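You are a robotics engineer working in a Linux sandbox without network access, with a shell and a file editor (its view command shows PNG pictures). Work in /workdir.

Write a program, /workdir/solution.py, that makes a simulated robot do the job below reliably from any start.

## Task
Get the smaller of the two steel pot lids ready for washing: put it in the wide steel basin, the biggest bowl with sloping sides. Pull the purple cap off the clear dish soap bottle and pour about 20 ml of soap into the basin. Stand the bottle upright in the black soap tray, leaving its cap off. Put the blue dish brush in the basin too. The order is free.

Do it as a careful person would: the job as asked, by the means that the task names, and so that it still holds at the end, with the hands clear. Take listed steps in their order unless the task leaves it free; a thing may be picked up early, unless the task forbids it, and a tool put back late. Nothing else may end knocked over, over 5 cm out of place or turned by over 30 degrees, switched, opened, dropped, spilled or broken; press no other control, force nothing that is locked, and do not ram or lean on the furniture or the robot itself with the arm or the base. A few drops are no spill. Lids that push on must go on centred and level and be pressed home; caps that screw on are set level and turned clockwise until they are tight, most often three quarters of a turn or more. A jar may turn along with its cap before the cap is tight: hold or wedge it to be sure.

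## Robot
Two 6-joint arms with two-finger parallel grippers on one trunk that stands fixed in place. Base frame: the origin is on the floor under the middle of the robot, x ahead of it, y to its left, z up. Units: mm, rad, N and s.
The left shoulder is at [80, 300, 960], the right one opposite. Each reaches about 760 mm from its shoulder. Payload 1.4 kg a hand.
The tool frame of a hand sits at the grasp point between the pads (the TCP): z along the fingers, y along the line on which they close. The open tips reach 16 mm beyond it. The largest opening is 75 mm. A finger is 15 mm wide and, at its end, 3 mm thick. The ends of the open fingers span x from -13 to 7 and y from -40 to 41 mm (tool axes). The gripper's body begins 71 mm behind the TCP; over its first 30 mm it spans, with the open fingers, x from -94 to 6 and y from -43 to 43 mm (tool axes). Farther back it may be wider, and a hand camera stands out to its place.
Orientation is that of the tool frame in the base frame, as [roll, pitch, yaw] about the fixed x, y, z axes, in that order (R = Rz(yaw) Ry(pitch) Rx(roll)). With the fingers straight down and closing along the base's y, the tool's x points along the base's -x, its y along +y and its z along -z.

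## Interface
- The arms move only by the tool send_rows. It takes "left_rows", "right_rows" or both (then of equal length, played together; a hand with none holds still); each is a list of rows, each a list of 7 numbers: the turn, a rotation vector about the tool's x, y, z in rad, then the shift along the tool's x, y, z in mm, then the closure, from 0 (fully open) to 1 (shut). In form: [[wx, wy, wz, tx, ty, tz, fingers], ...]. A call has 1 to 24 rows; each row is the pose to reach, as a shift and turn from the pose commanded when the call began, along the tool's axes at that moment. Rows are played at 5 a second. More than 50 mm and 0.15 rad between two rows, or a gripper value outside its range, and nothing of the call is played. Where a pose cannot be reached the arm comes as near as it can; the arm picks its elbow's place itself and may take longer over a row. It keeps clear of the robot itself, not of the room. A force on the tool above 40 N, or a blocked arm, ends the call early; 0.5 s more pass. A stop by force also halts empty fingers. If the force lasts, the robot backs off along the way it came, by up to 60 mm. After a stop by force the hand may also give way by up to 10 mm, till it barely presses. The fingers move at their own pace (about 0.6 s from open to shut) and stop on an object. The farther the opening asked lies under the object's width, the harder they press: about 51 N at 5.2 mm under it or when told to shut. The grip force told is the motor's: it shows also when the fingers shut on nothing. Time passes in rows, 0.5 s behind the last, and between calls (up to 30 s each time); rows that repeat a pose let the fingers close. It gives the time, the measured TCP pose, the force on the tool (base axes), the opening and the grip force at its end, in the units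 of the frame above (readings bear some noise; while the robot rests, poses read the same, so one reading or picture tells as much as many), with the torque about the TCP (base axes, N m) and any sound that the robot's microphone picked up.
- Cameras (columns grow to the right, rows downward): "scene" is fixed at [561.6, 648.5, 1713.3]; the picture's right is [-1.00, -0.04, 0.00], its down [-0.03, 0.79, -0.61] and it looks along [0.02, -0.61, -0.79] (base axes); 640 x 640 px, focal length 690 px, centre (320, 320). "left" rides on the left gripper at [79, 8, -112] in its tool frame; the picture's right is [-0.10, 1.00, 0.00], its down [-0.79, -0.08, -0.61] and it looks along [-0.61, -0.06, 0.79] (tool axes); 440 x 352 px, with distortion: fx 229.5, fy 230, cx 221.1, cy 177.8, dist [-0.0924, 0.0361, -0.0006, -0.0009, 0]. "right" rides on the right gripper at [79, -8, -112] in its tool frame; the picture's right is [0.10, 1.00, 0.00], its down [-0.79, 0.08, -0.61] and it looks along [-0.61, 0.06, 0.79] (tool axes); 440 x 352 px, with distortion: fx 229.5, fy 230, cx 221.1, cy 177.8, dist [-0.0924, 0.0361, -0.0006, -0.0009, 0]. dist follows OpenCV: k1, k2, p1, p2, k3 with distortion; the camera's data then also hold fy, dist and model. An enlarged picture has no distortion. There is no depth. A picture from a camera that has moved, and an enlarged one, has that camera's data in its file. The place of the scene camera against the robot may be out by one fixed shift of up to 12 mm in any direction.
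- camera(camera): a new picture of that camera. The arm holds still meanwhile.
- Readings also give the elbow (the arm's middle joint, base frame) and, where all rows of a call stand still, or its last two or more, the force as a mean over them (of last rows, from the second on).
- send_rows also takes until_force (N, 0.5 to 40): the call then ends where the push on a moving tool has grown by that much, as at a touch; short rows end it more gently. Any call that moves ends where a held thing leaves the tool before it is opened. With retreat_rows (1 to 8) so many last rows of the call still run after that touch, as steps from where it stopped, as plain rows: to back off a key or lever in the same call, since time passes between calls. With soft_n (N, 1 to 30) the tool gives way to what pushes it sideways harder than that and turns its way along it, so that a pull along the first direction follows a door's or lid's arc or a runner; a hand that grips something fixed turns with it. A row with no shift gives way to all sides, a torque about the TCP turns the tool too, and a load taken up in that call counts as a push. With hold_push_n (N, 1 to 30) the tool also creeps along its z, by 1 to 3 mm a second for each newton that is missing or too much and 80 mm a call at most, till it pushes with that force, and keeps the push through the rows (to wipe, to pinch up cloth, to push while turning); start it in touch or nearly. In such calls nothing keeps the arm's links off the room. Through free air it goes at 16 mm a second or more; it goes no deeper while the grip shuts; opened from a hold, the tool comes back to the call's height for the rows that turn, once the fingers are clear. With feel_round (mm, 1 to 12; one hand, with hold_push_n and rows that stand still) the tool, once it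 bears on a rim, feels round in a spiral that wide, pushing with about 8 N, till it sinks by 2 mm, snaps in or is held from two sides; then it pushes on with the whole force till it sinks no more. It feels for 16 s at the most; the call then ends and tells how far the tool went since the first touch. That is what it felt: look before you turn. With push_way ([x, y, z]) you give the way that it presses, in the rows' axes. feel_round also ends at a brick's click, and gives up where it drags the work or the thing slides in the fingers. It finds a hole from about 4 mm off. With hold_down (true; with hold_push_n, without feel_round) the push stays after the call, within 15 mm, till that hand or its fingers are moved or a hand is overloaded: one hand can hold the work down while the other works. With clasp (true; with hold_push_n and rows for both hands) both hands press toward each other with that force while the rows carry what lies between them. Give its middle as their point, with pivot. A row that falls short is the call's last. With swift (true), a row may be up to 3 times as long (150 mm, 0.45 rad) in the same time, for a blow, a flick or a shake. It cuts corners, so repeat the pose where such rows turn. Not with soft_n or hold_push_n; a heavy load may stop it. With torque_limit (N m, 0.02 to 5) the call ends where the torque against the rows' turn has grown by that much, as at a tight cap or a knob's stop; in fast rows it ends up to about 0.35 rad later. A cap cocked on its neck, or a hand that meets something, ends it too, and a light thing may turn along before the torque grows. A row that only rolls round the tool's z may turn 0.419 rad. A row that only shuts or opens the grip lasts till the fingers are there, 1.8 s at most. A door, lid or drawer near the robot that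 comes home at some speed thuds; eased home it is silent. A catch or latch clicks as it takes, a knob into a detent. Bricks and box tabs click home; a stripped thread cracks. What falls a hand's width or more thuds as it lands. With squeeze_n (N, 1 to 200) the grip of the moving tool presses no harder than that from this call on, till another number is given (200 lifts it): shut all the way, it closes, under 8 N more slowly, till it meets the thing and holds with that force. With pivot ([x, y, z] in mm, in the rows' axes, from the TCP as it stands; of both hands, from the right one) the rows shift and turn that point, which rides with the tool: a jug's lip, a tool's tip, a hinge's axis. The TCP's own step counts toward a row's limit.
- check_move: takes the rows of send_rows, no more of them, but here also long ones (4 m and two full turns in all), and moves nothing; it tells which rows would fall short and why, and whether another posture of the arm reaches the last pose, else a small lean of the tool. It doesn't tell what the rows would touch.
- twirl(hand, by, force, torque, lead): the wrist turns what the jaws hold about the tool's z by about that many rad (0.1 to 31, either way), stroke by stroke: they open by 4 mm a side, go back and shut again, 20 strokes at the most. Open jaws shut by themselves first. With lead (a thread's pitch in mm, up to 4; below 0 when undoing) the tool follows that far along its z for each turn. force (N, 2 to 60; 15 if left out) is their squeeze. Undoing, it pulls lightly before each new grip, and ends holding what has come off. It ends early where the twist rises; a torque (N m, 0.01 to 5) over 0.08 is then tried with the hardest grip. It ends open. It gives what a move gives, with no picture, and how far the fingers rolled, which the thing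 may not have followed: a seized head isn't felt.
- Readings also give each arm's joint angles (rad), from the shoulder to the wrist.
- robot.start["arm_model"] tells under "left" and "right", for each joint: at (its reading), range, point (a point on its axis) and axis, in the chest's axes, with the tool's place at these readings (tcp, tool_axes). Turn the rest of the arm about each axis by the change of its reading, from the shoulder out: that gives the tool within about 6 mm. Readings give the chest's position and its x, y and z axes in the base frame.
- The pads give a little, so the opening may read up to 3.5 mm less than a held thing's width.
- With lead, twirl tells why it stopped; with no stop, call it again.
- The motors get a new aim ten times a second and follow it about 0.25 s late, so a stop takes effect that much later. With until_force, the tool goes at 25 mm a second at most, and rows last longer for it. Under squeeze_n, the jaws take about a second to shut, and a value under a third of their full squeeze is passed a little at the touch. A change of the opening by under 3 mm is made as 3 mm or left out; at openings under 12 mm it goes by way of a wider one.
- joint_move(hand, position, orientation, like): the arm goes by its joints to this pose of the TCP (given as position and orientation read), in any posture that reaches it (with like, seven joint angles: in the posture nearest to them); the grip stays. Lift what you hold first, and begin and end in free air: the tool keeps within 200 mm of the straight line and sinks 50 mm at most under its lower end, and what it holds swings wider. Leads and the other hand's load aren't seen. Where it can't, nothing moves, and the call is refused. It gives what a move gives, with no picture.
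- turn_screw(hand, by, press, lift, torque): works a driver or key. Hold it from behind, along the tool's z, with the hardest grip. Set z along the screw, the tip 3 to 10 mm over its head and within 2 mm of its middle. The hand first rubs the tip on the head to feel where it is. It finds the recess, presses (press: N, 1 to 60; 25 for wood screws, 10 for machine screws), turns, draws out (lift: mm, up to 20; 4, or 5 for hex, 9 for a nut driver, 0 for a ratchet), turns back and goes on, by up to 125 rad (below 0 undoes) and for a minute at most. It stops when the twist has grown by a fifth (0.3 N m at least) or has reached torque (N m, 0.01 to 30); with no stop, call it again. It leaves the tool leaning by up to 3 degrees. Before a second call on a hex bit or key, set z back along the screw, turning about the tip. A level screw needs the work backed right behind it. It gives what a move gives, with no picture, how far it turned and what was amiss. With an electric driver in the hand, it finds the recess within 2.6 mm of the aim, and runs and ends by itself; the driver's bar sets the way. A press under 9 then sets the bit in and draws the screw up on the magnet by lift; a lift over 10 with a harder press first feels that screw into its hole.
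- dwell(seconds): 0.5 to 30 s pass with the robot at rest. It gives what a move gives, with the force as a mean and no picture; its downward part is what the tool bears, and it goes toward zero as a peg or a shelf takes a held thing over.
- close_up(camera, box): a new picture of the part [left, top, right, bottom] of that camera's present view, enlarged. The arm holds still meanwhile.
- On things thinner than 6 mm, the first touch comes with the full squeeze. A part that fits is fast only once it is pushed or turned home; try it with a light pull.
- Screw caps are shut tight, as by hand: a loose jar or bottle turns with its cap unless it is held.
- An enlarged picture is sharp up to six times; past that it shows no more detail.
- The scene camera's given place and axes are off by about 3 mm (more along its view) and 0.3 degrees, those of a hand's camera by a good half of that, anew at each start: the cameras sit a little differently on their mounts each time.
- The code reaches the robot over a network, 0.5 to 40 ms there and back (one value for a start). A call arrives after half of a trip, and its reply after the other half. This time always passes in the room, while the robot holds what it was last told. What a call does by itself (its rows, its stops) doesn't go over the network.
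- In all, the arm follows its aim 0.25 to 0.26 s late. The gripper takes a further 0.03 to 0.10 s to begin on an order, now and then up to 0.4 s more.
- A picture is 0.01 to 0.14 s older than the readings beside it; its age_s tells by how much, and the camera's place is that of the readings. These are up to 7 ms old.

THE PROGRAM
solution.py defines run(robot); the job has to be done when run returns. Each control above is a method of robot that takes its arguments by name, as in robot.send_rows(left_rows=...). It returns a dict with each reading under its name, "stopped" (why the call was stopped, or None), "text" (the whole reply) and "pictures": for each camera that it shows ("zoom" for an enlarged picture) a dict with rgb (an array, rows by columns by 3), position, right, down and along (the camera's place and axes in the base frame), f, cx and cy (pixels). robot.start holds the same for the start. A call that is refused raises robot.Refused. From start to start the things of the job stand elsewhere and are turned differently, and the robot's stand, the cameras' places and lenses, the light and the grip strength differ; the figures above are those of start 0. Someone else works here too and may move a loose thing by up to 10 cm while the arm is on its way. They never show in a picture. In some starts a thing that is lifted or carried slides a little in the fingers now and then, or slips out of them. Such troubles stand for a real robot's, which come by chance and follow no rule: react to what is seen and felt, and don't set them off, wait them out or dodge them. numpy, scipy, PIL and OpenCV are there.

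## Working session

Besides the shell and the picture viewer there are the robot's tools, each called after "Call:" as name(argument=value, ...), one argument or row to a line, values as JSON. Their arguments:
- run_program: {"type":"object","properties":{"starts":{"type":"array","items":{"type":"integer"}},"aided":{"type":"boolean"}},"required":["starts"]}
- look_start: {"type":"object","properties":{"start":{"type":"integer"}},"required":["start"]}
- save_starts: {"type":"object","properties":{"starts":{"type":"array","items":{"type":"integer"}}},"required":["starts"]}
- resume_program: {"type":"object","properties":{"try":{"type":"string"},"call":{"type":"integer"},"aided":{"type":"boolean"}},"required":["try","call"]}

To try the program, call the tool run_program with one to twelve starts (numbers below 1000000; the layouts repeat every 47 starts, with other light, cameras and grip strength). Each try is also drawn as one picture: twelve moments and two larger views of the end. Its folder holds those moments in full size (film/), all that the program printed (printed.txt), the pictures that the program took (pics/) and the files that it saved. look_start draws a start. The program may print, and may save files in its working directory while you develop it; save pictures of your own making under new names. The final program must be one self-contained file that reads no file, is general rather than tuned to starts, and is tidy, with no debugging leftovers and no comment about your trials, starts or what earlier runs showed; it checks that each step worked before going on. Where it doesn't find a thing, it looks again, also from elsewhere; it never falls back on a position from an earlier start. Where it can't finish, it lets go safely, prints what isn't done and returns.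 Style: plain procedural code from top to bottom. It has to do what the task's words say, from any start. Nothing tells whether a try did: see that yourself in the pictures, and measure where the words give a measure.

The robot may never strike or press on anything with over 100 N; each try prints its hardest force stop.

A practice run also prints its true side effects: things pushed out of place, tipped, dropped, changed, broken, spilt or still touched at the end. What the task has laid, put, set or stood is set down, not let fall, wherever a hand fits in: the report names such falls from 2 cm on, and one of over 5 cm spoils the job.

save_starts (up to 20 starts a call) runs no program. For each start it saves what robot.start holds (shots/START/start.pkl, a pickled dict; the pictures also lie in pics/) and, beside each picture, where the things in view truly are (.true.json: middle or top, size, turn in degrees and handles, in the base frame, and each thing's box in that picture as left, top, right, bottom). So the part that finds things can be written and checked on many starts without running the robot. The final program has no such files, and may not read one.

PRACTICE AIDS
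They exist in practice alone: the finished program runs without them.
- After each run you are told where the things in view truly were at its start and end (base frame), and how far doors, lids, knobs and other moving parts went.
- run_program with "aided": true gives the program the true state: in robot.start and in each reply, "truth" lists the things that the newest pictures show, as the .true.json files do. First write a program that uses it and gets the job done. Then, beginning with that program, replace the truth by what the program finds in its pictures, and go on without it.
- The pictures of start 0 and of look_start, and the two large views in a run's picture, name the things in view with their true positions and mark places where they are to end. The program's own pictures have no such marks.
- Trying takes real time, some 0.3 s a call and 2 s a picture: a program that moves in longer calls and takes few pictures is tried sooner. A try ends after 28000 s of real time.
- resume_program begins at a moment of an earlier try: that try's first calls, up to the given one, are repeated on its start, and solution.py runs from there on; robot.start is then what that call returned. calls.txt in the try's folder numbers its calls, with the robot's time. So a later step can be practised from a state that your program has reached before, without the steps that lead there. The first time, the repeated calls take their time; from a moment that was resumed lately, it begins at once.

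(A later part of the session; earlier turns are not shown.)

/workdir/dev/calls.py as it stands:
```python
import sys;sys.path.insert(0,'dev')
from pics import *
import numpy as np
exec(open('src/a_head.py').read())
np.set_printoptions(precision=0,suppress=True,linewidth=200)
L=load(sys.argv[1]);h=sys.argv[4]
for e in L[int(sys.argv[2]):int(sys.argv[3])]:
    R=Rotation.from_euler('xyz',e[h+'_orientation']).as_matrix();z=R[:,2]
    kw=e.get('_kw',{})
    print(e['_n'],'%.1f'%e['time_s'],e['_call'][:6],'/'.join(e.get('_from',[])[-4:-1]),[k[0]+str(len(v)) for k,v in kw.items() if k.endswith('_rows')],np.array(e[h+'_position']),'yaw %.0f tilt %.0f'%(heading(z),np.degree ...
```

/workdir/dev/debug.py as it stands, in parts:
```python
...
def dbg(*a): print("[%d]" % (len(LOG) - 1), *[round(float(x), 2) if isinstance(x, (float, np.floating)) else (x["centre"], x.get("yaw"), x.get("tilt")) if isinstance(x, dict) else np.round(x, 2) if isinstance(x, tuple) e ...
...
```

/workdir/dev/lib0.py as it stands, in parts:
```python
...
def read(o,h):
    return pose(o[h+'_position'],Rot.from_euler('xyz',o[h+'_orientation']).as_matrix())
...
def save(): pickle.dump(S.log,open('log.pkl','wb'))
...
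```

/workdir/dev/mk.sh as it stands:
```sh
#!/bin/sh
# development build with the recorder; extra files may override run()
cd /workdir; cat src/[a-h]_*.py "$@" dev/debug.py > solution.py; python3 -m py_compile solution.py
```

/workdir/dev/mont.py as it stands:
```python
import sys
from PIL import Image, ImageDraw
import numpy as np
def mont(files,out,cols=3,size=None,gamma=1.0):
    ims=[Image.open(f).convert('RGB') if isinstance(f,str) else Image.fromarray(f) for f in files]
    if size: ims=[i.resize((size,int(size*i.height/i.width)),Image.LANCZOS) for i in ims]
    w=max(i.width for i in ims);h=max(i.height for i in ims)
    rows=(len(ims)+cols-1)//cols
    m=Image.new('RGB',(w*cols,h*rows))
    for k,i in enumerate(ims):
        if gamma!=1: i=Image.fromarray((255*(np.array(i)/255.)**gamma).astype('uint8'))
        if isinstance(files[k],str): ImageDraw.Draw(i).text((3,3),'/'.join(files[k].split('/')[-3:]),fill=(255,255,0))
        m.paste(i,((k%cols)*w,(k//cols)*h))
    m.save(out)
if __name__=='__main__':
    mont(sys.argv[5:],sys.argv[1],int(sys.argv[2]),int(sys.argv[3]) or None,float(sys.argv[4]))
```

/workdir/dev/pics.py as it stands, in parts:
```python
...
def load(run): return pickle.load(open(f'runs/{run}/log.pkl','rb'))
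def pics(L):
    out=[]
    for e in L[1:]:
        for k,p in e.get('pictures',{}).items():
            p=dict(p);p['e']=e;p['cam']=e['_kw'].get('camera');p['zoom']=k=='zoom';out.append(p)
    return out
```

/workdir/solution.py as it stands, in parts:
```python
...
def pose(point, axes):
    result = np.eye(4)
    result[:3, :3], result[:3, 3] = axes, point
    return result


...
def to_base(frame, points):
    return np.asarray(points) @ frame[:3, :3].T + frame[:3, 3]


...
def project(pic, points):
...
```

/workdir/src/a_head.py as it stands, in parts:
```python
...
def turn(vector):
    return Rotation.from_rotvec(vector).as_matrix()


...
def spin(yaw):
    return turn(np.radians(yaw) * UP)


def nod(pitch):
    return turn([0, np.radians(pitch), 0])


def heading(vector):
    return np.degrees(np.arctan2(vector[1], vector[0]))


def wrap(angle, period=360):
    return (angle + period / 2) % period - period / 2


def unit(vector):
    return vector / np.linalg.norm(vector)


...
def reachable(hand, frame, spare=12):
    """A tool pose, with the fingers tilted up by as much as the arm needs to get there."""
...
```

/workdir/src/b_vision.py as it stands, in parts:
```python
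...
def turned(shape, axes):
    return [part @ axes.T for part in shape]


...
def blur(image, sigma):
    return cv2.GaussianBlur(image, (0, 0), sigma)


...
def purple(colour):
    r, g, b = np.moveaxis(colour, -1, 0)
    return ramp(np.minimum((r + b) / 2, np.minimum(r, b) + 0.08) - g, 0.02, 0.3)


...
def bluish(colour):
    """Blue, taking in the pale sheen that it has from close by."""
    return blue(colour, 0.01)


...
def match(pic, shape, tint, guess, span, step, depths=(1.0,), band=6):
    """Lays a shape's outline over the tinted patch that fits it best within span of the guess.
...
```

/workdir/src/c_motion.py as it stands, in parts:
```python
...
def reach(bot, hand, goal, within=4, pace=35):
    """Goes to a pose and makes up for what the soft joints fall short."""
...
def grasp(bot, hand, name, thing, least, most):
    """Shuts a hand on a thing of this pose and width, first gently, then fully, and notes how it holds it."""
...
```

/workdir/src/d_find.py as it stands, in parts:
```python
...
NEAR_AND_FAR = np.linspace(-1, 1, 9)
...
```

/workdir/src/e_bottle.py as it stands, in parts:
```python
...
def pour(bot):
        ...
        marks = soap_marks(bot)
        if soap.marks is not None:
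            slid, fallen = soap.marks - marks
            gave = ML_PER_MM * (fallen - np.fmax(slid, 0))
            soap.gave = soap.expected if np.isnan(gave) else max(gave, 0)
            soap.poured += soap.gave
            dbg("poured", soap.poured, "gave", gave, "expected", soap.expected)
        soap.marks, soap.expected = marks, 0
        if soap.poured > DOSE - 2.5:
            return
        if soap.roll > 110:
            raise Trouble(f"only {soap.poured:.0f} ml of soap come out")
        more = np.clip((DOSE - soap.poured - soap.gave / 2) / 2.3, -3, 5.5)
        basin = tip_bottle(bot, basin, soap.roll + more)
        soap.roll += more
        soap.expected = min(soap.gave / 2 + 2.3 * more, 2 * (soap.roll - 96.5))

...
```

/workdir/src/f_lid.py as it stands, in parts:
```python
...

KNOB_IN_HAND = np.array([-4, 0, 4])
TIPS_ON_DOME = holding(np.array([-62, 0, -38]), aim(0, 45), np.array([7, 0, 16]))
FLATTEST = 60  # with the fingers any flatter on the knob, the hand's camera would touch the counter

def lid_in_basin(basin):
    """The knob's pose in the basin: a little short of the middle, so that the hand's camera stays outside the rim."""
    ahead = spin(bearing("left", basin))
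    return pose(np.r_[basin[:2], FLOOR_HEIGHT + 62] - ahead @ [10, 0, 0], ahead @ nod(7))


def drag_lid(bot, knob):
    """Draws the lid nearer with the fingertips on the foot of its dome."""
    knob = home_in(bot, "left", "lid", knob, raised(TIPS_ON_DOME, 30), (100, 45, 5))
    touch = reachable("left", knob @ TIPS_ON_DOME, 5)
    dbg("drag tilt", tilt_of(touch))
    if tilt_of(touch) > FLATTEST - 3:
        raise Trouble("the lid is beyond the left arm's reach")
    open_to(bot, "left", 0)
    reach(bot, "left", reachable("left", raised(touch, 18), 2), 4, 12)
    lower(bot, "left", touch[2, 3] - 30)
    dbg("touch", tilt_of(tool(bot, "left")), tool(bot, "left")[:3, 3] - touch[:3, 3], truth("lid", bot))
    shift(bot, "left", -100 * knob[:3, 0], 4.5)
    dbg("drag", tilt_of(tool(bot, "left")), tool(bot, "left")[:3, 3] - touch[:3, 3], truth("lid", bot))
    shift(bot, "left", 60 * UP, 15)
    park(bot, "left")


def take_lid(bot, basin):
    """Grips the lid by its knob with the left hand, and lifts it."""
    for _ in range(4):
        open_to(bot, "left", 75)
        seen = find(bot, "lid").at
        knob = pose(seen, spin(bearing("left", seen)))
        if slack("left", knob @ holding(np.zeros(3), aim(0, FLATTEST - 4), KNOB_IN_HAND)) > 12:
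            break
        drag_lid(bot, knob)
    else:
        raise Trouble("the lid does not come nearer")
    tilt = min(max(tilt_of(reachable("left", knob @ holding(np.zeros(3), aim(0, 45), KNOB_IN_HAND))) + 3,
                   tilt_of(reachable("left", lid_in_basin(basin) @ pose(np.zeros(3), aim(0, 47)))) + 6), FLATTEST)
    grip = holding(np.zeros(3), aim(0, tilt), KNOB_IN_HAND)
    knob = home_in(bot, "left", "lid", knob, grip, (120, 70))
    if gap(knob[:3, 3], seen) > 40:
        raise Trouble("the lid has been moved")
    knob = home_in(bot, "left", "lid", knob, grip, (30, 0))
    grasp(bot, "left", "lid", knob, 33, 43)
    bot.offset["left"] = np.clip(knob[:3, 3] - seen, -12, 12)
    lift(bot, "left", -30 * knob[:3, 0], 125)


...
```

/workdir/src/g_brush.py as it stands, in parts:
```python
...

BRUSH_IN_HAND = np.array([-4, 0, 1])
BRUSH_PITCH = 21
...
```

Call:
resume_program(
  try="031_start59",
  call=277,
  aided=true,
)

```text
start 59: the program ran to its end; ended at 389 s after 13 calls; force stops 0; side effects: small lid is still touched; picture: runs/033_start59/film.png
truly, at the start (base frame, mm): small steel lid middle [793.0, 391.0, 887.0], turned 6.0 degrees; steel basin middle [690.0, 160.0, 905.0], turned -180.0 degrees; dish soap bottle middle [657.0, -16.0, 942.0], turned 175.0 degrees; black soap tray top [670.0, -220.0, 863.0], turned 180.0 degrees; dish brush middle [670.0, -80.0, 880.0], turned -180.0 degrees; soap tray middle [675.0, -219.0, 877.0], turned 180.0 degrees; scouring pad middle [696.0, -229.0, 870.0]; bottle cap middle [657.0, -16.0, 1015.0], turned 175.0 degrees
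truly, at the end (base frame, mm): small steel lid middle [623.0, 374.0, 1000.0], turned 4.0 degrees; steel basin middle [690.0, 160.0, 905.0], turned 180.0 degrees; dish soap bottle middle [624.0, -232.0, 945.0], turned -151.0 degrees; black soap tray top [670.0, -220.0, 863.0], turned -180.0 degrees; dish brush middle [670.0, -80.0, 880.0], turned -180.0 degrees; bottle cap middle [642.0, 483.0, 872.0], turned -9.0 degrees; soap tray middle [675.0, -219.0, 877.0], turned -180.0 degrees; scouring pad middle [696.0, -229.0, 870.0]; lentil bowl middle [900.0, 625.0, 880.0], turned 180.0 degrees; kitchen scale middle [700.0, 780.0, 869.0], turned -90.0 degrees
FAILED ['look', 'sight'] Trouble('the lid is not where it was') raise Trouble(f"the {name} is not where it was")
```

```bash
cd /workdir; cat runs/033_start59/dbg.txt; ls runs/033_start59/pics; sed -n 1,200p dev/pics.py
```

```text
[5] grasp lid 39.9
[6] sight lid [647.6 381.9 916.5] [-0.4  1.1  0.7] [0. 0.] 0.55
[6] in hand [-5.7  1.2 -1.8] 39.9 [645.8 380.4 910.8] ([653.0, 377.0, 887.0], 4.0, 0)
[9] sight lid [ 650.9  380.6 1026.4] [ 33.6   3.6 -15.4] [0. 0.] 0.32
315_zoom.json
315_zoom.png
317_scene.json
317_scene.png
318_left.json
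318_left.png
319_right.json
319_right.png
325_zoom.json
325_zoom.png
328_zoom.json
328_zoom.png
import pickle,sys,glob
sys.path.insert(0,'dev')
from mont import mont
def load(run): return pickle.load(open(f'runs/{run}/log.pkl','rb'))
def pics(L):
    out=[]
    for e in L[1:]:
        for k,p in e.get('pictures',{}).items():
            p=dict(p);p['e']=e;p['cam']=e['_kw'].get('camera');p['zoom']=k=='zoom';out.append(p)
    return out
```

```bash
cd /workdir; python3 -c "
import sys;sys.path.insert(0,'dev')
from pics import *
P=pics(load('033_start59'))
mont([p['rgb'] for p in P],'view/a.png',2,450,1.0)
"; python3 dev/calls.py 033_start59 0 14 left
```

```text
0 377.7 start  [] [637. 379. 919.] yaw 8 tilt 53 w 74.9 g 0.0 F [-6. -0. -0.] 
1 378.5 send_r run/reach/move ['l1'] [648. 381. 913.] yaw 8 tilt 53 w 74.9 g 0.1 F [-10.  -2.  -1.] 
2 379.2 send_r run/reach/move ['l1'] [648. 381. 914.] yaw 8 tilt 54 w 74.9 g 0.1 F [1. 0. 2.] 
3 379.9 send_r run/reach/move ['l1'] [646. 380. 911.] yaw 8 tilt 53 w 74.9 g 0.1 F [ 1.  0. -0.] 
4 383.2 send_r run/run/grasp ['l7'] [646. 380. 911.] yaw 8 tilt 53 w 39.9 g 30.1 F [3. 0. 1.] 
5 384.5 send_r run/run/grasp ['l4'] [646. 380. 911.] yaw 8 tilt 53 w 39.9 g 51.0 F [ 2. -1.  1.] 
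6 384.5 close_ run/look/sight [] [646. 380. 911.] yaw 8 tilt 53 w 39.9 g 51.0 F [ 2. -1.  1.] 
7 387.0 send_r run/lift/move ['l6'] [634. 378. 945.] yaw 8 tilt 50 w 39.9 g 51.6 F [-0. -0. -3.] 
8 388.5 send_r run/lift/move ['l5'] [ 615.  377. 1037.] yaw 8 tilt 53 w 39.9 g 51.4 F [-1. -1. -4.] 
9 388.5 close_ run/look/sight [] [ 615.  377. 1037.] yaw 8 tilt 53 w 39.9 g 51.4 F [-1. -1. -4.] 
```

View /workdir/view/a.png

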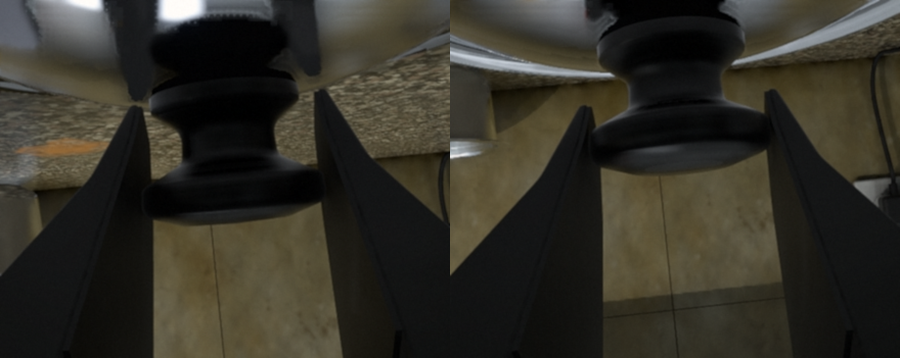

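```bash
cd /workdir; cat dev/debug.py; cat > dev/finger.py <<'EOF'
import sys;sys.path.insert(0,'dev');sys.path.insert(0,'.')
from pics import *
import numpy as np, cv2
import solution as S
from scipy.spatial.transform import Rotation as R
P=pics(load('033_start59'))
ims=[]
for p in P:
    e=p['e']; T=S.pose(e['left_position'],R.from_euler('xyz',e['left_orientation']).as_matrix()) if 'left_position' in e else None
    for sgn in (1,-1):
        z,x=np.meshgrid(np.arange(-50,30,0.15),np.arange(-30,30,0.15))
        pts=S.to_base(T,np.dstack([x,np.full(x.shape,sgn*20.3),z]))
        px=S.project(p,pts).astype(np.float32)
        im=cv2.remap(p['rgb'],px[...,0],px[...,1],cv2.INTER_LINEAR)
        im=(255*(im/255.)**0.5).astype(np.uint8)
        for zz in range(-50,30,10): cv2.line(im,(int((zz+50)/.15),0),(int((zz+50)/.15),400),(255,0,0) if zz==0 else (0,120,0),1)
        for xx in range(-30,30,10): cv2.line(im,(0,int((xx+30)/.15)),(533,int((xx+30)/.15)),(255,0,0) if xx==0 else (0,120,0),1)
        ims.append(im)
from PIL import Image
Image.fromarray(np.vstack([np.hstack(ims[:2]),np.hstack(ims[2:4])])).save('view/a.png')
EOF
python3 dev/finger.py
```

```text
# ---- development only: records every call
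import pickle, traceback, time as _time
np.set_printoptions(precision=1, suppress=True, linewidth=200)
LOG = []
class Spy:
    def __init__(s, robot):
        s.r = robot; s.start = robot.start; s.Refused = robot.Refused; s.n = 0; s.now = robot.start
        if len(s.start.get('pictures', {})) < 3:
            s.start = dict(s.start); s.start.update({k: v for k, v in robot.dwell(seconds=0.5).items() if k != 'pictures'})
            s.start['pictures'] = {c: robot.camera(camera=c)['pictures'][c] for c in ('scene', 'left', 'right')}
            s.now = s.start
        LOG.append(dict(s.start, _call='start', _n=0))
    def __getattr__(s, name):
        def call(**kw):
            o = getattr(s.r, name)(**kw); s.n += 1
            if 'left_position' in o: s.now = o
            e = {k: v for k, v in s.now.items() if k not in ('pictures', 'text', 'truth')}
            e.update(o); e.update(_call=name, _kw=kw, _n=s.n, _from=[f.name for f in traceback.extract_stack()[:-1]][-5:])
            LOG.append(e)
            if o.get('stopped'): print('  [%d] STOP %s' % (s.n, o['stopped']))
            return o
        return call
_out = open("dbg.txt", "w")
def dbg(*a): print("[%d]" % (len(LOG) - 1), *[round(float(x), 2) if isinstance(x, (float, np.floating)) else (x["centre"], x.get("yaw"), x.get("tilt")) if isinstance(x, dict) else np.round(x, 2) if isinstance(x, tuple) else x for x in a], file=_out, flush=True)
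def truth(name, bot=None):
    name = {"lid": "small steel lid", "bottle": "dish soap bottle", "brush": "dish brush", "cap": "bottle cap", "basin": "steel basin"}.get(name, name)
    if bot is not None and 'truth' in LOG[0]: bot.robot.camera(camera="scene")
    for e in LOG[::-1]:
        for t in e.get('truth', []):
            if t['name'] == name: return t
_run = run
def run(robot):
    try: _run(Spy(robot))
    except Exception: print("FAILED", [f.name for f in traceback.extract_tb(__import__("sys").exc_info()[2])][2:], repr(__import__("sys").exc_info()[1]), traceback.extract_tb(__import__("sys").exc_info()[2])[-1].line)
    finally: pickle.dump(LOG, open('log.pkl', 'wb'))
```

View /workdir/view/a.png

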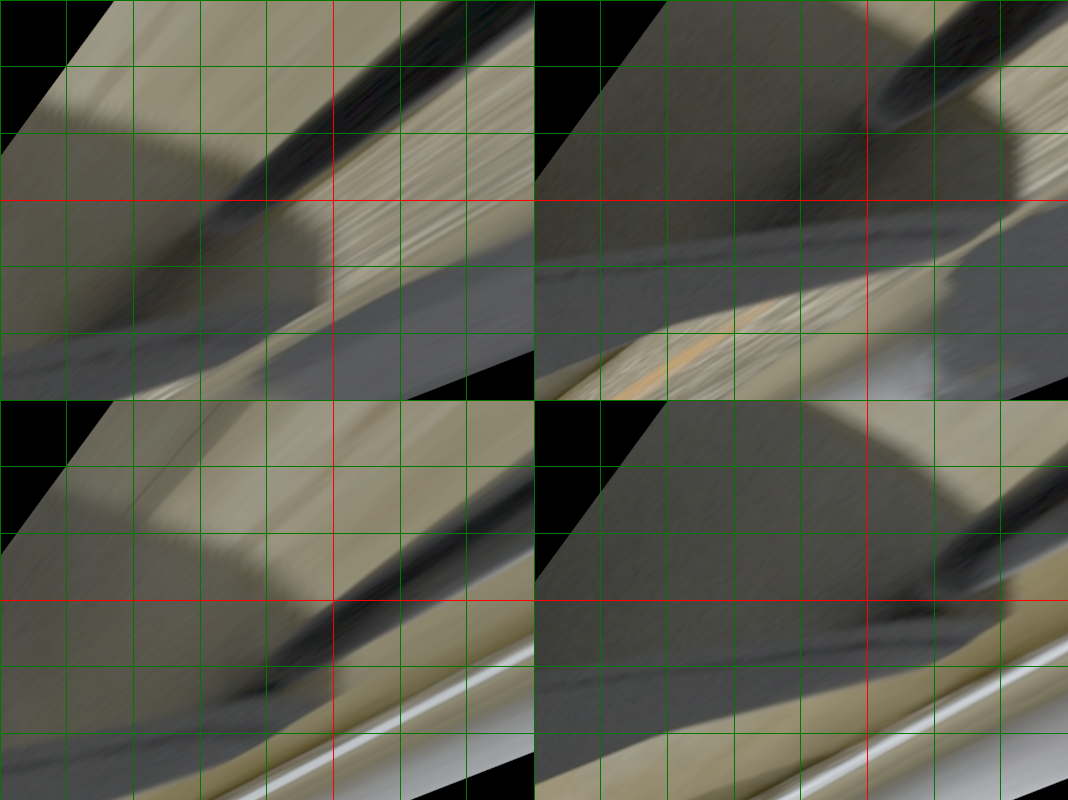

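```bash
cd /workdir; for d in runs/02[2-9]* runs/03[01]*; do echo $d $(grep -h "collar" $d/dbg.txt 2>/dev/null | awk '{printf "%s ", $3}') "|" $(grep -h "grasp" $d/dbg.txt 2>/dev/null| awk '{printf "%s:%s ", $3,$4}') "|" $(grep -h TROUBLE $d/dbg.txt 2>/dev/null | cut -c1-60 | head -2); done 2>/dev/null | cut -c1-290
```

```text
runs/022_start13 | |
runs/022_start43 | lid:0.0 |
runs/023_start13 | |
runs/023_start43 | lid:40.4 |
runs/024_start12 | |
runs/024_start13 | lid:40.6 |
runs/024_start43 | |
runs/025_start37 | |
runs/025_start43 | |
runs/026_start13 | lid:0.0 |
runs/026_start37 | lid:0.0 |
runs/026_start43 | lid:13.8 |
runs/027_start43 | |
runs/028_start13 | |
runs/028_start25 | |
runs/028_start37 | |
runs/029_start0 -15.5 -15.75 -15.75 -15.75 -15.75 -25.75 | bottle:41.4 bottle:25.8 lid:40.3 brush:15.7 brush:24.1 | [216] TROUBLE brush_to_basin the brush is not to be seen in
runs/029_start13 -15.0 -14.5 -14.75 -14.5 -14.75 -15.5 | bottle:41.3 bottle:25.6 lid:40.3 brush:16.3 | [142] TROUBLE lid_to_basin the lid is not where it was [284] TROUBLE brush_to_basin the left hand does not get to i
runs/030_start2 -11.5 -11.0 -10.75 -11.0 -8.75 -11.75 | bottle:41.2 bottle:25.5 lid:39.9 brush:15.8 brush:24.3 |
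runs/030_start58 -15.5 -15.75 -16.0 -16.25 -16.5 -21.5 | bottle:62.1 bottle:25.5 lid:39.8 brush:15.9 brush:24.2 |
runs/030_start6 -17.5 -17.25 -17.5 -17.0 -17.5 -17.5 -17.5 -17.0 | bottle:41.2 bottle:25.8 lid:39.2 brush:16.0 brush:24.4 | [156] TROUBLE pour row 1 steps farther than a row can; nothi [165] TROUBLE pour row 1 steps farther than a row can; nothi
runs/030_start60 -15.25 -15.0 -15.25 -15.25 -14.75 -16.75 | bottle:41.1 bottle:25.5 lid:40.3 brush:16.6 brush:24.4 |
runs/030_start71 -15.75 -14.5 -10.0 -10.5 -10.5 -10.25 -10.25 -11.0 -10.0 -10.75 -10.25 -10.5 | bottle:40.9 bottle:41.2 bottle:25.8 lid:40.0 brush:16.2 brush:24.1 | [22] TROUBLE pull_cap stopped in row 6 (right hand): the hel [213] TROUBLE pour row 1 steps farther than a row can; nothi
runs/030_start77 -16.75 -16.5 -20.75 -20.75 -22.5 -22.75 -22.25 -22.5 -22.75 | bottle:41.4 bottle:25.2 lid:40.2 brush:16.2 brush:24.3 | [157] TROUBLE pour only -3 ml of soap come out [164] TROUBLE pour only -3 ml of soap come out
runs/030_start8 -14.75 -14.0 -14.25 -14.0 -16.75 | bottle:40.9 bottle:25.9 brush:16.1 brush:24.1 | [119] TROUBLE lid_to_basin the lid is not where it was [127] TROUBLE lid_to_basin the lid is not where it was
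runs/030_start9 -15.0 -15.25 -14.5 -13.75 -13.75 -22.0 | bottle:41.0 bottle:26.3 lid:40.2 brush:16.2 brush:24.2 |
runs/031_start48 -24.25 -24.5 -24.75 -25.0 -25.0 -27.0 | bottle:42.5 bottle:25.5 lid:40.0 brush:16.3 brush:24.4 | [21] TROUBLE pull_cap the cap is not where it was [36] TROUBLE pull_cap the cap is not where it was
runs/031_start50 -14.25 -14.25 -14.75 -14.5 -18.25 | bottle:41.4 bottle:25.1 lid:40.3 brush:16.0 brush:23.9 |
runs/031_start51 -17.0 -16.75 -17.0 -16.75 -19.5 | bottle:40.7 bottle:25.3 lid:39.8 brush:15.6 brush:25.1 |
runs/031_start52 -16.25 -16.25 -16.25 -16.0 -16.5 -16.25 -21.0 | bottle:41.6 bottle:25.5 lid:40.2 brush:15.7 brush:24.1 |
runs/031_start54 -18.25 -18.25 -18.75 -19.0 -19.25 -21.0 | bottle:41.1 bottle:25.2 lid:40.3 | [172] TROUBLE brush_to_basin the brush is not where it was [180] TROUBLE brush_to_basin the brush is not where it was
runs/031_start59 -17.0 -17.5 -17.25 -17.75 -17.25 -19.0 | bottle:40.9 bottle:25.5 lid:40.2 brush:16.4 brush:24.1 | [213] TROUBLE lid_to_basin the left hand does not get to its [282] TROUBLE lid_to_basin stopped in row 7 (left hand): the
```

```bash
cd /workdir; grep -h "sight lid" -B0 runs/03[01]*/dbg.txt | awk '{print}' | tail -42 | cut -c1-100; python3 dev/calls.py 031_start59 270 290 left
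```

```text
[132] sight lid [714.3 400.  914.6] [-12.6  13.4   6.6] [0. 0.] 0.66
[134] sight lid [713.5 400.7 912.2] [-0.8  0.8 -2.4] [0. 0.] 0.69
[136] sight lid [714.7 401.3 911.1] [ 1.2  0.5 -1.1] [0. 0.] 0.69
--
[141] sight lid [719.6 398.1 910.3] [ 4.9 -3.2 -0.8] [0. 0.] 0.71
[144] sight lid [718.2 398.2 909.6] [-1.4  0.1 -0.6] [0. 0.] 0.67
--
[129] sight lid [798.5 399.1 926.4] [ 2.4  2.1 18.4] [0. 0.] 0.63
--
[134] sight lid [786.3 395.5 928.1] [-12.2  -3.6   1.7] [0. 0.] 0.64
--
[139] sight lid [783.  393.8 928.1] [-3.3 -1.7 -0.1] [0. 0.] 0.67
--
[144] sight lid [784.6 394.4 926.6] [ 1.5  0.6 -1.5] [0. 0.] 0.65
--
[160] sight lid [803.3 399.5 924.6] [ 7.2  2.5 16.6] [0. 0.] 0.64
--
[165] sight lid [785.6 395.4 928.4] [-17.7  -4.1   3.9] [0. 0.] 0.66
[167] sight lid [785.1 393.6 926.1] [-0.5 -1.7 -2.3] [0. 0.] 0.65
--
[172] sight lid [784.6 392.8 928.5] [-0.5 -0.8  2.4] [0. 0.] 0.66
--
[194] sight lid [799.  398.1 922.4] [ 7.2  2.  14.4] [0. 0.] 0.63
[197] sight lid [781.7 396.4 932. ] [-17.2  -1.8   9.6] [0. 0.] 0.68
[200] sight lid [797.1 397.2 925.5] [15.3  0.9 -6.5] [0. 0.] 0.65
[202] sight lid [780.7 394.  926.7] [-16.4  -3.2   1.1] [0. 0.] 0.65
[204] sight lid [781.1 392.3 928.1] [ 0.5 -1.7  1.5] [0. 0.] 0.66
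[208] sight lid [781.4 392.3 926.1] [ 0.2 -0.1 -2. ] [0. 0.] 0.66
--
[221] sight lid [798.5 398.1 922.2] [ 6.6  1.9 14.2] [0. 0.] 0.64
[225] sight lid [780.  395.7 927.5] [-18.4  -2.4   5.4] [0. 0.] 0.67
[227] sight lid [781.1 394.9 929. ] [ 1.1 -0.8  1.4] [0. 0.] 0.67
[230] sight lid [781.3 393.4 926.3] [ 0.1 -1.5 -2.7] [0. 0.] 0.66
--
[246] sight lid [745.2 392.  923. ] [-1.2  0.4 15. ] [0. 0.] 0.67
[248] sight lid [733.1 391.4 924.1] [-12.1  -0.6   1.1] [0. 0.] 0.67
[251] sight lid [730.6 391.2 923. ] [-2.5 -0.2 -1.1] [0. 0.] 0.7
--
[271] sight lid [647.8 379.2 922.8] [-7.4  0.1 14.8] [0. 0.] 0.69
[273] sight lid [647.8 379.2 921.1] [-0.   0.  -1.7] [0. 0.] 0.69
[275] sight lid [642.2 378.9 919.8] [-5.5 -0.3 -1.3] [0. 0.] 0.7
[277] sight lid [642.1 378.2 917.8] [-0.2 -0.7 -1.9] [0. 0.] 0.63
270 372.7 send_r home_in/reach/move ['l6'] [552. 359. 980.] yaw 7 tilt 53 w 74.9 g 0.1 F [-7. -1. -2.] 
271 372.7 close_ take_lid/home_in/sight [] [552. 359. 980.] yaw 7 tilt 53 w 74.9 g 0.1 F [-7. -1. -2.] 
272 374.0 send_r home_in/reach/move ['l2'] [587. 371. 965.] yaw 8 tilt 53 w 74.9 g 0.1 F [-9. -1. -2.] 
273 374.0 close_ take_lid/home_in/sight [] [587. 371. 965.] yaw 8 tilt 53 w 74.9 g 0.1 F [-9. -1. -2.] 
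274 375.3 send_r home_in/reach/move ['l3'] [618. 377. 939.] yaw 8 tilt 53 w 74.9 g 0.0 F [-8. -2. -0.] 
275 375.3 close_ take_lid/home_in/sight [] [618. 377. 939.] yaw 8 tilt 53 w 74.9 g 0.0 F [-8. -2. -0.] 
276 376.7 send_r home_in/reach/move ['l3'] [637. 378. 919.] yaw 8 tilt 53 w 74.9 g 0.1 F [-10.  -1.  -1.] 
277 376.7 close_ take_lid/home_in/sight [] [637. 378. 919.] yaw 8 tilt 53 w 74.9 g 0.1 F [-10.  -1.  -1.] 
278 380.2 send_r lid_to_basin/take_lid/grasp ['l7'] [639. 379. 921.] yaw 7 tilt 53 w 40.6 g 30.6 F [-1. -1.  2.] 
279 381.6 send_r lid_to_basin/take_lid/grasp ['l4'] [639. 379. 921.] yaw 7 tilt 54 w 40.2 g 51.2 F [-1. -1.  2.] 
280 383.2 send_r take_lid/lift/move ['l6'] [630. 378. 956.] yaw 7 tilt 50 w 40.2 g 51.2 F [-0. -0. -4.] 
281 384.8 send_r take_lid/lift/move ['l5'] [ 609.  376. 1047.] yaw 8 tilt 54 w 40.2 g 50.5 F [9. 2. 2.] 
282 387.0 send_r lay_in_basin/reach/move ['l9'] [ 644.  236. 1073.] yaw -5 tilt 57 w 0.0 g 40.5 F [2. 0. 1.] stopped in row 7 (left hand): the held thing left the tool; 
283 388.5 send_r attempt/recover/open_to ['l4'] [ 644.  236. 1072.] yaw -5 tilt 57 w 30.1 g 0.1 F [ 2. -0.  1.] 
284 390.2 send_r recover/withdraw/move ['l6'] [ 634.  238. 1152.] yaw -5 tilt 60 w 30.1 g 0.0 F [-5.  0. -4.] 
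285 392.9 send_r withdraw/park/move ['l11'] [348. 319. 970.] yaw 0 tilt 40 w 30.1 g 0.2 F [ 4. -2.  3.] 
286 392.9 camera attempt/lid_to_basin/find [] [348. 319. 970.] yaw 0 tilt 40 w 30.1 g 0.2 F [ 4. -2.  3.] 
287 392.9 close_ attempt/lid_to_basin/lid_is_in [] [348. 319. 970.] yaw 0 tilt 40 w 30.1 g 0.2 F [ 4. -2.  3.] 
288 395.1 send_r lid_to_basin/take_lid/open_to ['l4'] [348. 319. 969.] yaw 0 tilt 40 w 74.9 g 0.0 F [1. 0. 1.] 
289 395.1 camera lid_to_basin/take_lid/find [] [348. 319. 969.] yaw 0 tilt 40 w 74.9 g 0.0 F [1. 0. 1.] 
```

```bash
cd /workdir; cp -r src src_old4; python3 - <<'EOF'
import re
def sub(f,a,b,n=1):
    s=open(f).read(); assert a in s,(f,a); open(f,'w').write(s.replace(a,b) if n==0 else s.replace(a,b,n))
sub('src/e_bottle.py','DOSE - 2.5','DOSE - 3.25')
sub('src/f_lid.py','KNOB_IN_HAND = np.array([-4, 0, 4])','KNOB_IN_HAND = np.array([-8, 0, -1.5])')
sub('src/f_lid.py','np.array([-62, 0, -38])','np.array([-50, 0, -34])')
sub('src/f_lid.py','-100 * knob','-110 * knob')
sub('src/f_lid.py','FLATTEST = 60','FLATTEST = 58')
sub('src/f_lid.py','ahead @ [10, 0, 0]','ahead @ [12, 0, 0]')
sub('src/f_lid.py','''    grasp(bot, "left", "lid", knob, 33, 43)''','''    reach(bot, "left", reachable("left", knob @ grip, 3), 2.5, 12)
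    grasp(bot, "left", "lid", knob, 33, 43)''')
sub('src/g_brush.py','BRUSH_IN_HAND = np.array([-4, 0, 1])','BRUSH_IN_HAND = np.array([-8, 0, -4])')
EOF
dev/mk.sh; cat dev/sights.py; python3 dev/sights.py 2>&1 | tail -5
```

```text
import sys,glob,re,pickle;sys.path.insert(0,'dev')
from pics import *
import numpy as np
out=[]
for d in sorted(glob.glob('runs/02[0-9]*')+glob.glob('runs/0[3-9]*')):
    try: L=load(d[5:]); txt=open(d+'/dbg.txt').read()
    except Exception: continue
    for m in re.finditer(r'\[(\d+)\] sight (\w+) \[(.*?)\] \[(.*?)\] (.*) ([-\d.]+)\n',txt):
        n=int(m[1]);place=np.array(m[3].split(),float);dl=np.array(m[4].split(),float)
        e=L[n]
        if 'zoom' not in e.get('pictures',{}): continue
        tr={t['name']:t for t in e.get('truth',[])}
        out.append(dict(run=d[5:],n=n,name=m[2],place=place,at=place-dl,fit=float(m[6]),pic=e['pictures']['zoom'],hand=e['_kw']['camera'],e={k:v for k,v in e.items() if k not in('pictures',)}))
pickle.dump(out,open('/tmp/sights.pkl','wb'))
import collections
print(collections.Counter(o['name'] for o in out))
for nm in ('lid','cap','brush','handle'):
    print(nm,[(o['run'],o['n'],o['fit']) for o in sorted(out,key=lambda o:o['fit']) if o['name']==nm][:14])
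Counter({'lid': 303, 'cap': 100, 'brush': 74, 'handle': 65})
lid [('033_start59', 9, 0.32), ('029_start13', 142, 0.33), ('030_start8', 151, 0.34), ('030_start8', 127, 0.36), ('030_start8', 119, 0.37), ('028_start13', 9, 0.39), ('028_start37', 14, 0.39), ('028_start25', 98, 0.41), ('030_start8', 143, 0.43), ('030_start8', 135, 0.44), ('032_start59', 3, 0.46), ('032_start59', 6, 0.47), ('028_start25', 95, 0.48), ('032_start59', 8, 0.48)]
cap [('031_start48', 21, 0.4), ('031_start48', 36, 0.4), ('031_start48', 19, 0.42), ('031_start48', 17, 0.43), ('031_start48', 51, 0.43), ('031_start48', 53, 0.49), ('031_start48', 56, 0.49), ('031_start48', 12, 0.52), ('031_start48', 46, 0.52), ('031_start48', 31, 0.53), ('030_start9', 33, 0.58), ('031_start48', 14, 0.59), ('031_start48', 33, 0.59), ('030_start2', 16, 0.6)]
brush [('031_start54', 172, 0.41), ('031_start54', 180, 0.41), ('031_start54', 196, 0.41), ('031_start54', 188, 0.42), ('031_start54', 204, 0.42), ('030_start71', 306, 0.53), ('031_start59', 319, 0.55), ('030_start8', 163, 0.58), ('030_start8', 170, 0.6), ('029_start13', 263, 0.61), ('030_start2', 170, 0.61), ('031_start52', 187, 0.61), ('030_start77', 241, 0.62), ('030_start8', 175, 0.62)]
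handle [('029_start13', 343, 0.28), ('030_start71', 330, 0.42), ('030_start71', 344, 0.45), ('029_start13', 280, 0.49), ('029_start13', 275, 0.5), ('029_start13', 322, 0.5), ('030_start9', 180, 0.5), ('030_start71', 358, 0.51), ('030_start71', 326, 0.52), ('030_start71', 340, 0.52), ('029_start13', 355, 0.53), ('030_start71', 361, 0.53), ('029_start13', 338, 0.54), ('030_start71', 328, 0.54)]
```

```bash
cd /workdir; python3 - <<'EOF'
import sys,pickle;sys.path.insert(0,'dev');sys.path.insert(0,'.')
from pics import *
import numpy as np, solution as S
O=pickle.load(open('/tmp/sights.pkl','rb'))
sel=[o for o in O if (o['run'],o['n']) in [('031_start48',21),('031_start48',12),('030_start9',33),('031_start54',172)]]
ims=[o['pic']['rgb'] for o in sel]
for o in sel:
    c=np.log(8+S.blur(o['pic']['rgb'].astype(np.float32),1.5))
    t=S.purple(c) if o['name']=='cap' else S.bluish(c)
    ims.append(np.dstack([(255*t).astype(np.uint8)]*3))
    px=S.project(o['pic'],o['place']).astype(int); print(o['run'],o['n'],o['pic']['rgb'][px[1]-5:px[1]+5,px[0]-5:px[0]+5].mean((0,1)))
mont(ims,'view/a.png',4,280,1.0)
EOF
```

```text
030_start9 33 [26.4 18.8 25.1]
031_start48 12 [60.  32.6 51.2]
031_start48 21 [27.1 17.1 23.3]
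031_start54 172 [ 56.6  69.6 104.4]
```

View /workdir/view/a.png

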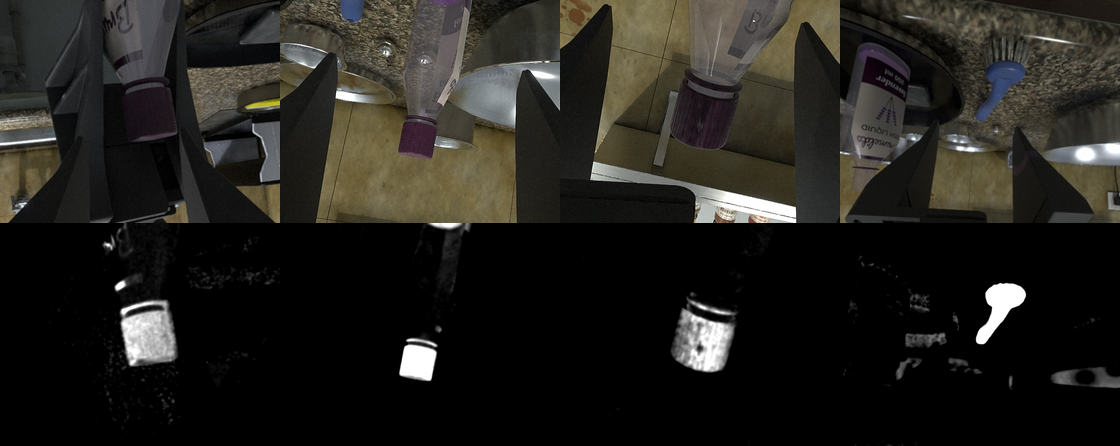

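```bash
cd /workdir; cat > dev/sighttest.py <<'EOF'
import sys,pickle;sys.path.insert(0,'dev');sys.path.insert(0,'.')
from pics import *
import numpy as np, solution as S, cv2
O=pickle.load(open('/tmp/sights.pkl','rb'))
sel=[o for o in O if (o['run'],o['n']) in [('031_start48',21),('031_start48',12),('031_start48',17),('030_start9',33),('030_start2',16)]]
for o in sel:
    pic=o['pic'];at=o['place'];al=S.unit(at-pic['position']);rt=S.unit(np.cross(al,S.UP))
    print(o['run'],o['n'],o['fit'],np.round(o['place']-o['at']),np.round(np.linalg.norm(at-pic['position'])))
    for p in (-10,0,10):
        print('  ',p,[ '%.2f'%S.match(pic,S.turned(S.CAP+S.COLLAR,S.turn(np.radians(r*al+p*rt))),S.purple,at,8,20/45,1+0.2*S.NEAR_AND_FAR,band=5)[1] for r in (-12,-8,-4,0,4,8,12)])
EOF
python3 dev/sighttest.py
```

```text
030_start2 16 0.6 [-1. -4.  6.] 232.0
   -10 ['0.47', '0.60', '0.67', '0.62', '0.49', '0.36', '0.31']
   0 ['0.47', '0.61', '0.67', '0.62', '0.49', '0.39', '0.34']
   10 ['0.44', '0.59', '0.70', '0.65', '0.51', '0.41', '0.31']
030_start9 33 0.58 [ 6. -4. -0.] 179.0
   -10 ['0.56', '0.68', '0.67', '0.55', '0.42', '0.40', '0.36']
   0 ['0.57', '0.69', '0.69', '0.58', '0.42', '0.35', '0.33']
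   10 ['0.49', '0.57', '0.57', '0.48', '0.39', '0.34', '0.29']
031_start48 12 0.52 [ 1. -1. 22.] 288.0
   -10 ['0.32', '0.37', '0.42', '0.56', '0.75', '0.80', '0.67']
   0 ['0.29', '0.33', '0.37', '0.53', '0.72', '0.77', '0.63']
   10 ['0.27', '0.31', '0.42', '0.57', '0.71', '0.75', '0.62']
031_start48 17 0.43 [17.  1.  9.] 247.0
   -10 ['0.34', '0.34', '0.35', '0.42', '0.52', '0.61', '0.59']
   0 ['0.28', '0.33', '0.36', '0.42', '0.53', '0.63', '0.63']
   10 ['0.24', '0.31', '0.40', '0.51', '0.59', '0.73', '0.73']
031_start48 21 0.4 [4. 2. 6.] 202.0
   -10 ['0.32', '0.35', '0.36', '0.40', '0.47', '0.48', '0.45']
   0 ['0.31', '0.36', '0.38', '0.40', '0.45', '0.49', '0.48']
   10 ['0.25', '0.32', '0.39', '0.44', '0.49', '0.54', '0.54']
```

```bash
cd /workdir; cat > dev/rolltest.py <<'EOF'
import sys,pickle,re,glob;sys.path.insert(0,'dev');sys.path.insert(0,'.')
from pics import *
import numpy as np, solution as S, cv2
from scipy.spatial.transform import Rotation as R
O=pickle.load(open('/tmp/sights.pkl','rb'))
for run in sorted({o['run'] for o in O if o['name']=='cap'}):
    out=[]
    for o in O:
        if o['run']==run and o['name']=='cap':
            pic=o['pic'];at=o['place'];al=S.unit((at-pic['position'])*[1,1,0])
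            rs=np.arange(-14,15,2.)
            f=[S.match(pic,S.turned(S.CAP+S.COLLAR,S.turn(np.radians(r*al))),S.purple,at,5,20/45,1+0.1*S.NEAR_AND_FAR[::2],band=5)[1] for r in rs]
            out.append('%s%d(%.2f)'%(o['hand'][0],rs[np.argmax(f)],max(f)))
    t=open(f'runs/{run}/dbg.txt').read()
    tips=re.findall(r'tipped ([\d.]+) ([\d.]+) \(.*?\], [-\d.]+, ([\d.]+)\)',t)
    print(run,' '.join(out[-6:]),'| true-read',[round(float(c)-float(b),1) for a,b,c in tips],'| gave',re.findall(r'gave ([-\w.]+)',t))
EOF
python3 dev/rolltest.py
```

```text
029_start13 r0(0.86) r-2(0.73) r-2(0.75) l0(0.91) l-2(0.87) | true-read [-0.4, -0.1, -0.2] | gave []
030_start2 r-2(0.81) r-2(0.85) r-4(0.66) r-2(0.69) l4(0.91) l2(0.88) | true-read [-1.2, -1.6, -2.5] | gave []
030_start58 r0(0.85) r2(0.72) r2(0.73) l0(0.89) l0(0.86) | true-read [1.7, 0.8, 1.7] | gave []
030_start6 r2(0.84) r2(0.73) r2(0.74) l-2(0.87) l-2(0.83) l-4(0.77) | true-read [-2.3, -2.5, -2.7, -2.5, -2.5, -2.7] | gave []
030_start60 r0(0.82) r0(0.82) r-2(0.71) r-2(0.74) l0(0.86) l-2(0.81) | true-read [-1.2, -1.3, -1.4] | gave []
030_start71 r4(0.79) r4(0.72) r2(0.66) l-6(0.86) l-4(0.85) l-6(0.75) | true-read [-0.2, -1.1, -0.9, -0.8, -0.8, -1.5, -1.3, -1.4, -1.6, -1.5] | gave []
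030_start77 r0(0.86) r0(0.85) r2(0.72) r2(0.73) l2(0.85) l0(0.84) | true-read [1.1, 1.3, 0.5, 0.8, 0.9, 1.5, 1.6] | gave []
030_start8 r0(0.86) r0(0.88) r0(0.73) r0(0.70) l4(0.87) l4(0.83) | true-read [-0.2, -0.0] | gave []
030_start9 r2(0.79) r0(0.70) r0(0.73) l-4(0.83) l-6(0.78) l-6(0.70) | true-read [-2.8, -2.4, -3.0] | gave []
031_start48 r8(0.64) r8(0.66) r8(0.70) l4(0.84) l4(0.85) l4(0.83) | true-read [0.8, 0.8, 1.1] | gave ['9.97', '6.83', '6.3']
031_start50 r2(0.85) r2(0.86) r2(0.74) r2(0.72) l2(0.89) l0(0.86) | true-read [-1.2, -1.4] | gave ['3.68', '18.9']
031_start51 r0(0.81) r-2(0.70) r-2(0.70) l0(0.88) l0(0.85) | true-read [-0.7, -0.2] | gave ['3.15', '15.23']
031_start52 r2(0.85) r4(0.74) r4(0.75) l-2(0.87) l-4(0.87) | true-read [-2.9, -2.3, -1.8, -2.3] | gave ['1.05', '13.65', '2.62', '6.3']
031_start54 r2(0.78) r2(0.80) r2(0.69) r2(0.70) l-2(0.90) l-2(0.84) | true-read [-3.1, -3.3, -2.8] | gave ['-1.05', '8.4', '11.03']
031_start59 r2(0.82) r2(0.71) r2(0.71) l0(0.86) l0(0.86) | true-read [-2.6, -2.0, -2.0] | gave ['1.05', '11.03', '8.93']
```

```bash
cd /workdir; cat > dev/brushtest.py <<'EOF'
import sys,pickle,re,glob,time;sys.path.insert(0,'dev');sys.path.insert(0,'.')
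from pics import *
import numpy as np, solution as S, cv2
from scipy.spatial.transform import Rotation as R
O=pickle.load(open('/tmp/sights.pkl','rb'))
last=None
for o in O:
    if o['name']=='brush' and o['run'][:3] in ('030','031'):
        if o['run']=='031_start54' and o['n']>172: continue
        e=o['e'];T=R.from_euler('xyz',e['right_orientation']).as_matrix()
        tb=[t for t in e['truth'] if t['name']=='dish brush']
        yaw=S.heading(T[:,2])+(180 if tb and abs(S.wrap(tb[0]['yaw']))<90 else 0)
        if o['run']!=last: print();print(o['run'],end=' ');last=o['run'];flip=None
        pic=o['pic'];at=o['place'];t0=time.time()
        res={}
        for fl in ([0,180] if flip is None else [flip]):
          for y in range(-15,16,3):
            for p in range(-12,13,4):
                res[fl,y,p]=S.match(pic,S.turned(S.BRUSH,S.spin(S.heading(T[:,2])+fl+y)@S.nod(p)),S.bluish,at,15,35/20,1+0.12*S.NEAR_AND_FAR[::2],band=4)[1]
        b=max(res,key=res.get);flip=b[0];b0=max((k for k in res if k[2]==0),key=res.get)
        print('| f%d y%d p%d %.2f (p0: y%d %.2f)'%(*b,res[b],b0[1],res[b0]),end=' ')
print(time.time()-t0)
EOF
python3 dev/brushtest.py
```

```text
Still running in the background as job /tmp/bash_jobs.1000/5cd15dd8fe8a (pid 7702).
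```

```bash
sleep 100; cat /tmp/bash_jobs.1000/5cd15dd8fe8a/stdout; top -bn1 | head -12
```

```text
030_start2 | f0 y0 p4 0.96 (p0: y0 0.87) | f0 y0 p4 0.95 (p0: y0 0.89) | f0 y0 p4 0.96 (p0: y0 0.87) | f0 y3 p8 0.96 (p0: y3 0.85) 
030_start58 | f0 y0 p4 0.96 (p0: y0 0.94) | f0 y0 p4 0.95 (p0: y0 0.94) | f0 y0 p4 0.96 (p0: y0 0.91) | f0 y3 p8 0.96 (p0: y6 0.84) 
030_start6 | f0 y0 p0 0.96 (p0: y0 0.96) | f0 y3 p0 0.98 (p0: y3 0.98) | f0 y0 p0 0.95 (p0: y0 0.95) | f0 y0 p8 0.94 (p0: y0 0.87) 
030_start60 | f0 y0 p4 0.95 (p0: y0 0.92) | f0 y0 p0 0.95 (p0: y0 0.95) | f0 y0 p4 0.94 (p0: y0 0.92) | f0 y6 p8 0.95 (p0: y6 0.86) | f0 y-3 p8 0.94 (p0: y-3 0.83) 
030_start71 | f0 y0 p0 0.94 (p0: y0 0.94) | f0 y6 p0 0.96 (p0: y6 0.96) | f0 y0 p0 0.94 (p0: y0 0.94) | f0 y0 p4 0.94 (p0: y-3 0.87) 
030_start77 | f0 y-3 p0 0.95 (p0: y-3 0.95) | f0 y6 p0 0.97 (p0: y6 0.97) | f0 y0 p0 0.95 (p0: y0 0.95) | f0 y3 p4 0.95 (p0: y3 0.89) 
030_start8 | f0 y-3 p4 0.95 (p0: y-3 0.86) | f0 y6 p4 0.87 (p0: y6 0.80) | f0 y3 p4 0.95 (p0: y0 0.87) | f0 y-3 p4 0.95 (p0: y-3 0.87) | f0 y0 p4 0.94 (p0: y0 0.85) | f0 y6 p8 0.97 (p0: y6 0.81) 
030_start9 | f0 y0 p0 0.97 (p0: y0 0.97) | f0 y3 p0 0.99 (p0: y3 0.99) | f0 y0 p0 0.96 (p0: y0 0.96) | f0 y-3 p4 0.95 (p0: y-3 0.92) 
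031_start48 | f0 y-3 p-4 0.94 (p0: y-3 0.93) | f0 y3 p-4 0.97 (p0: y3 0.93) | f0 y0 p-4 0.96 (p0: y0 0.92) | f0 y0 p4 0.92 (p0: y0 0.92) 
031_start50 | f0 y0 p4 0.96 (p0: y0 0.92) | f0 y-3 p4 0.95 (p0: y-3 0.90) | f0 y0 p4 0.95 (p0: y-3 0.88) | f0 y3 p8 0.97 (p0: y3 0.84) 
031_start51 | f0 y0 p0 0.96 (p0: y0 0.96) | f0 y0 p0 0.96 (p0: y0 0.96) | f0 y3 p8 0.93 (p0: y0 0.90) | f0 y3 p8 0.95 (p0: y3 0.89) 
031_start52 | f0 y-3 p0 0.93 (p0: y-3 0.93) | f0 y6 p0 0.97 (p0: y6 0.97) | f0 y0 p0 0.96 (p0: y0 0.96) | f0 y0 p8 0.95 (p0: y-3 0.87) 
031_start54 | f0 y-3 p0 0.95 (p0: y-3 0.95) 
031_start59 | f0 y-3 p0 0.95 (p0: y-3 0.95) | f0 y6 p0 0.97 (p0: y6 0.97) | f0 y0 p0 0.99 (p0: y0 0.99) | f0 y0 p0 0.96 (p0: y0 0.96) | f0 y0 p4 0.96 (p0: y0 0.93) 5.195239782333374
top - 08:30:08 up  7:19,  0 users,  load average: 0.54, 0.91, 0.62
Tasks: 80 total, 1 running, 78 sleep, 0 d-sleep, 0 stopped, 1 zombie
%Cpu(s):  0.0 us,  2.2 sy,  0.0 ni, 91.3 id,  2.2 wa,  0.0 hi,  0.0 si,  4.3 st 
MiB Mem :   3984.7 total,   3525.2 free,    333.8 used,    348.8 buff/cache     
MiB Swap:      0.0 total,      0.0 free,      0.0 used.   3650.9 avail Mem 

  PID USER      PR  NI    VIRT    RES    SHR S  %CPU  %MEM     TIME+ COMMAND
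    1 root      10 -10   62576  11548   9204 S   0.0   0.3   0:57.15 process_a+
    2 root      20   0       0      0      0 S   0.0   0.0   0:00.02 kthreadd
    3 root      20   0       0      0      0 S   0.0   0.0   0:00.00 pool_work+
    4 root       0 -20       0      0      0 I   0.0   0.0   0:00.00 kworker/R+
    5 root       0 -20       0      0      0 I   0.0   0.0   0:00.00 kworker/R+
```

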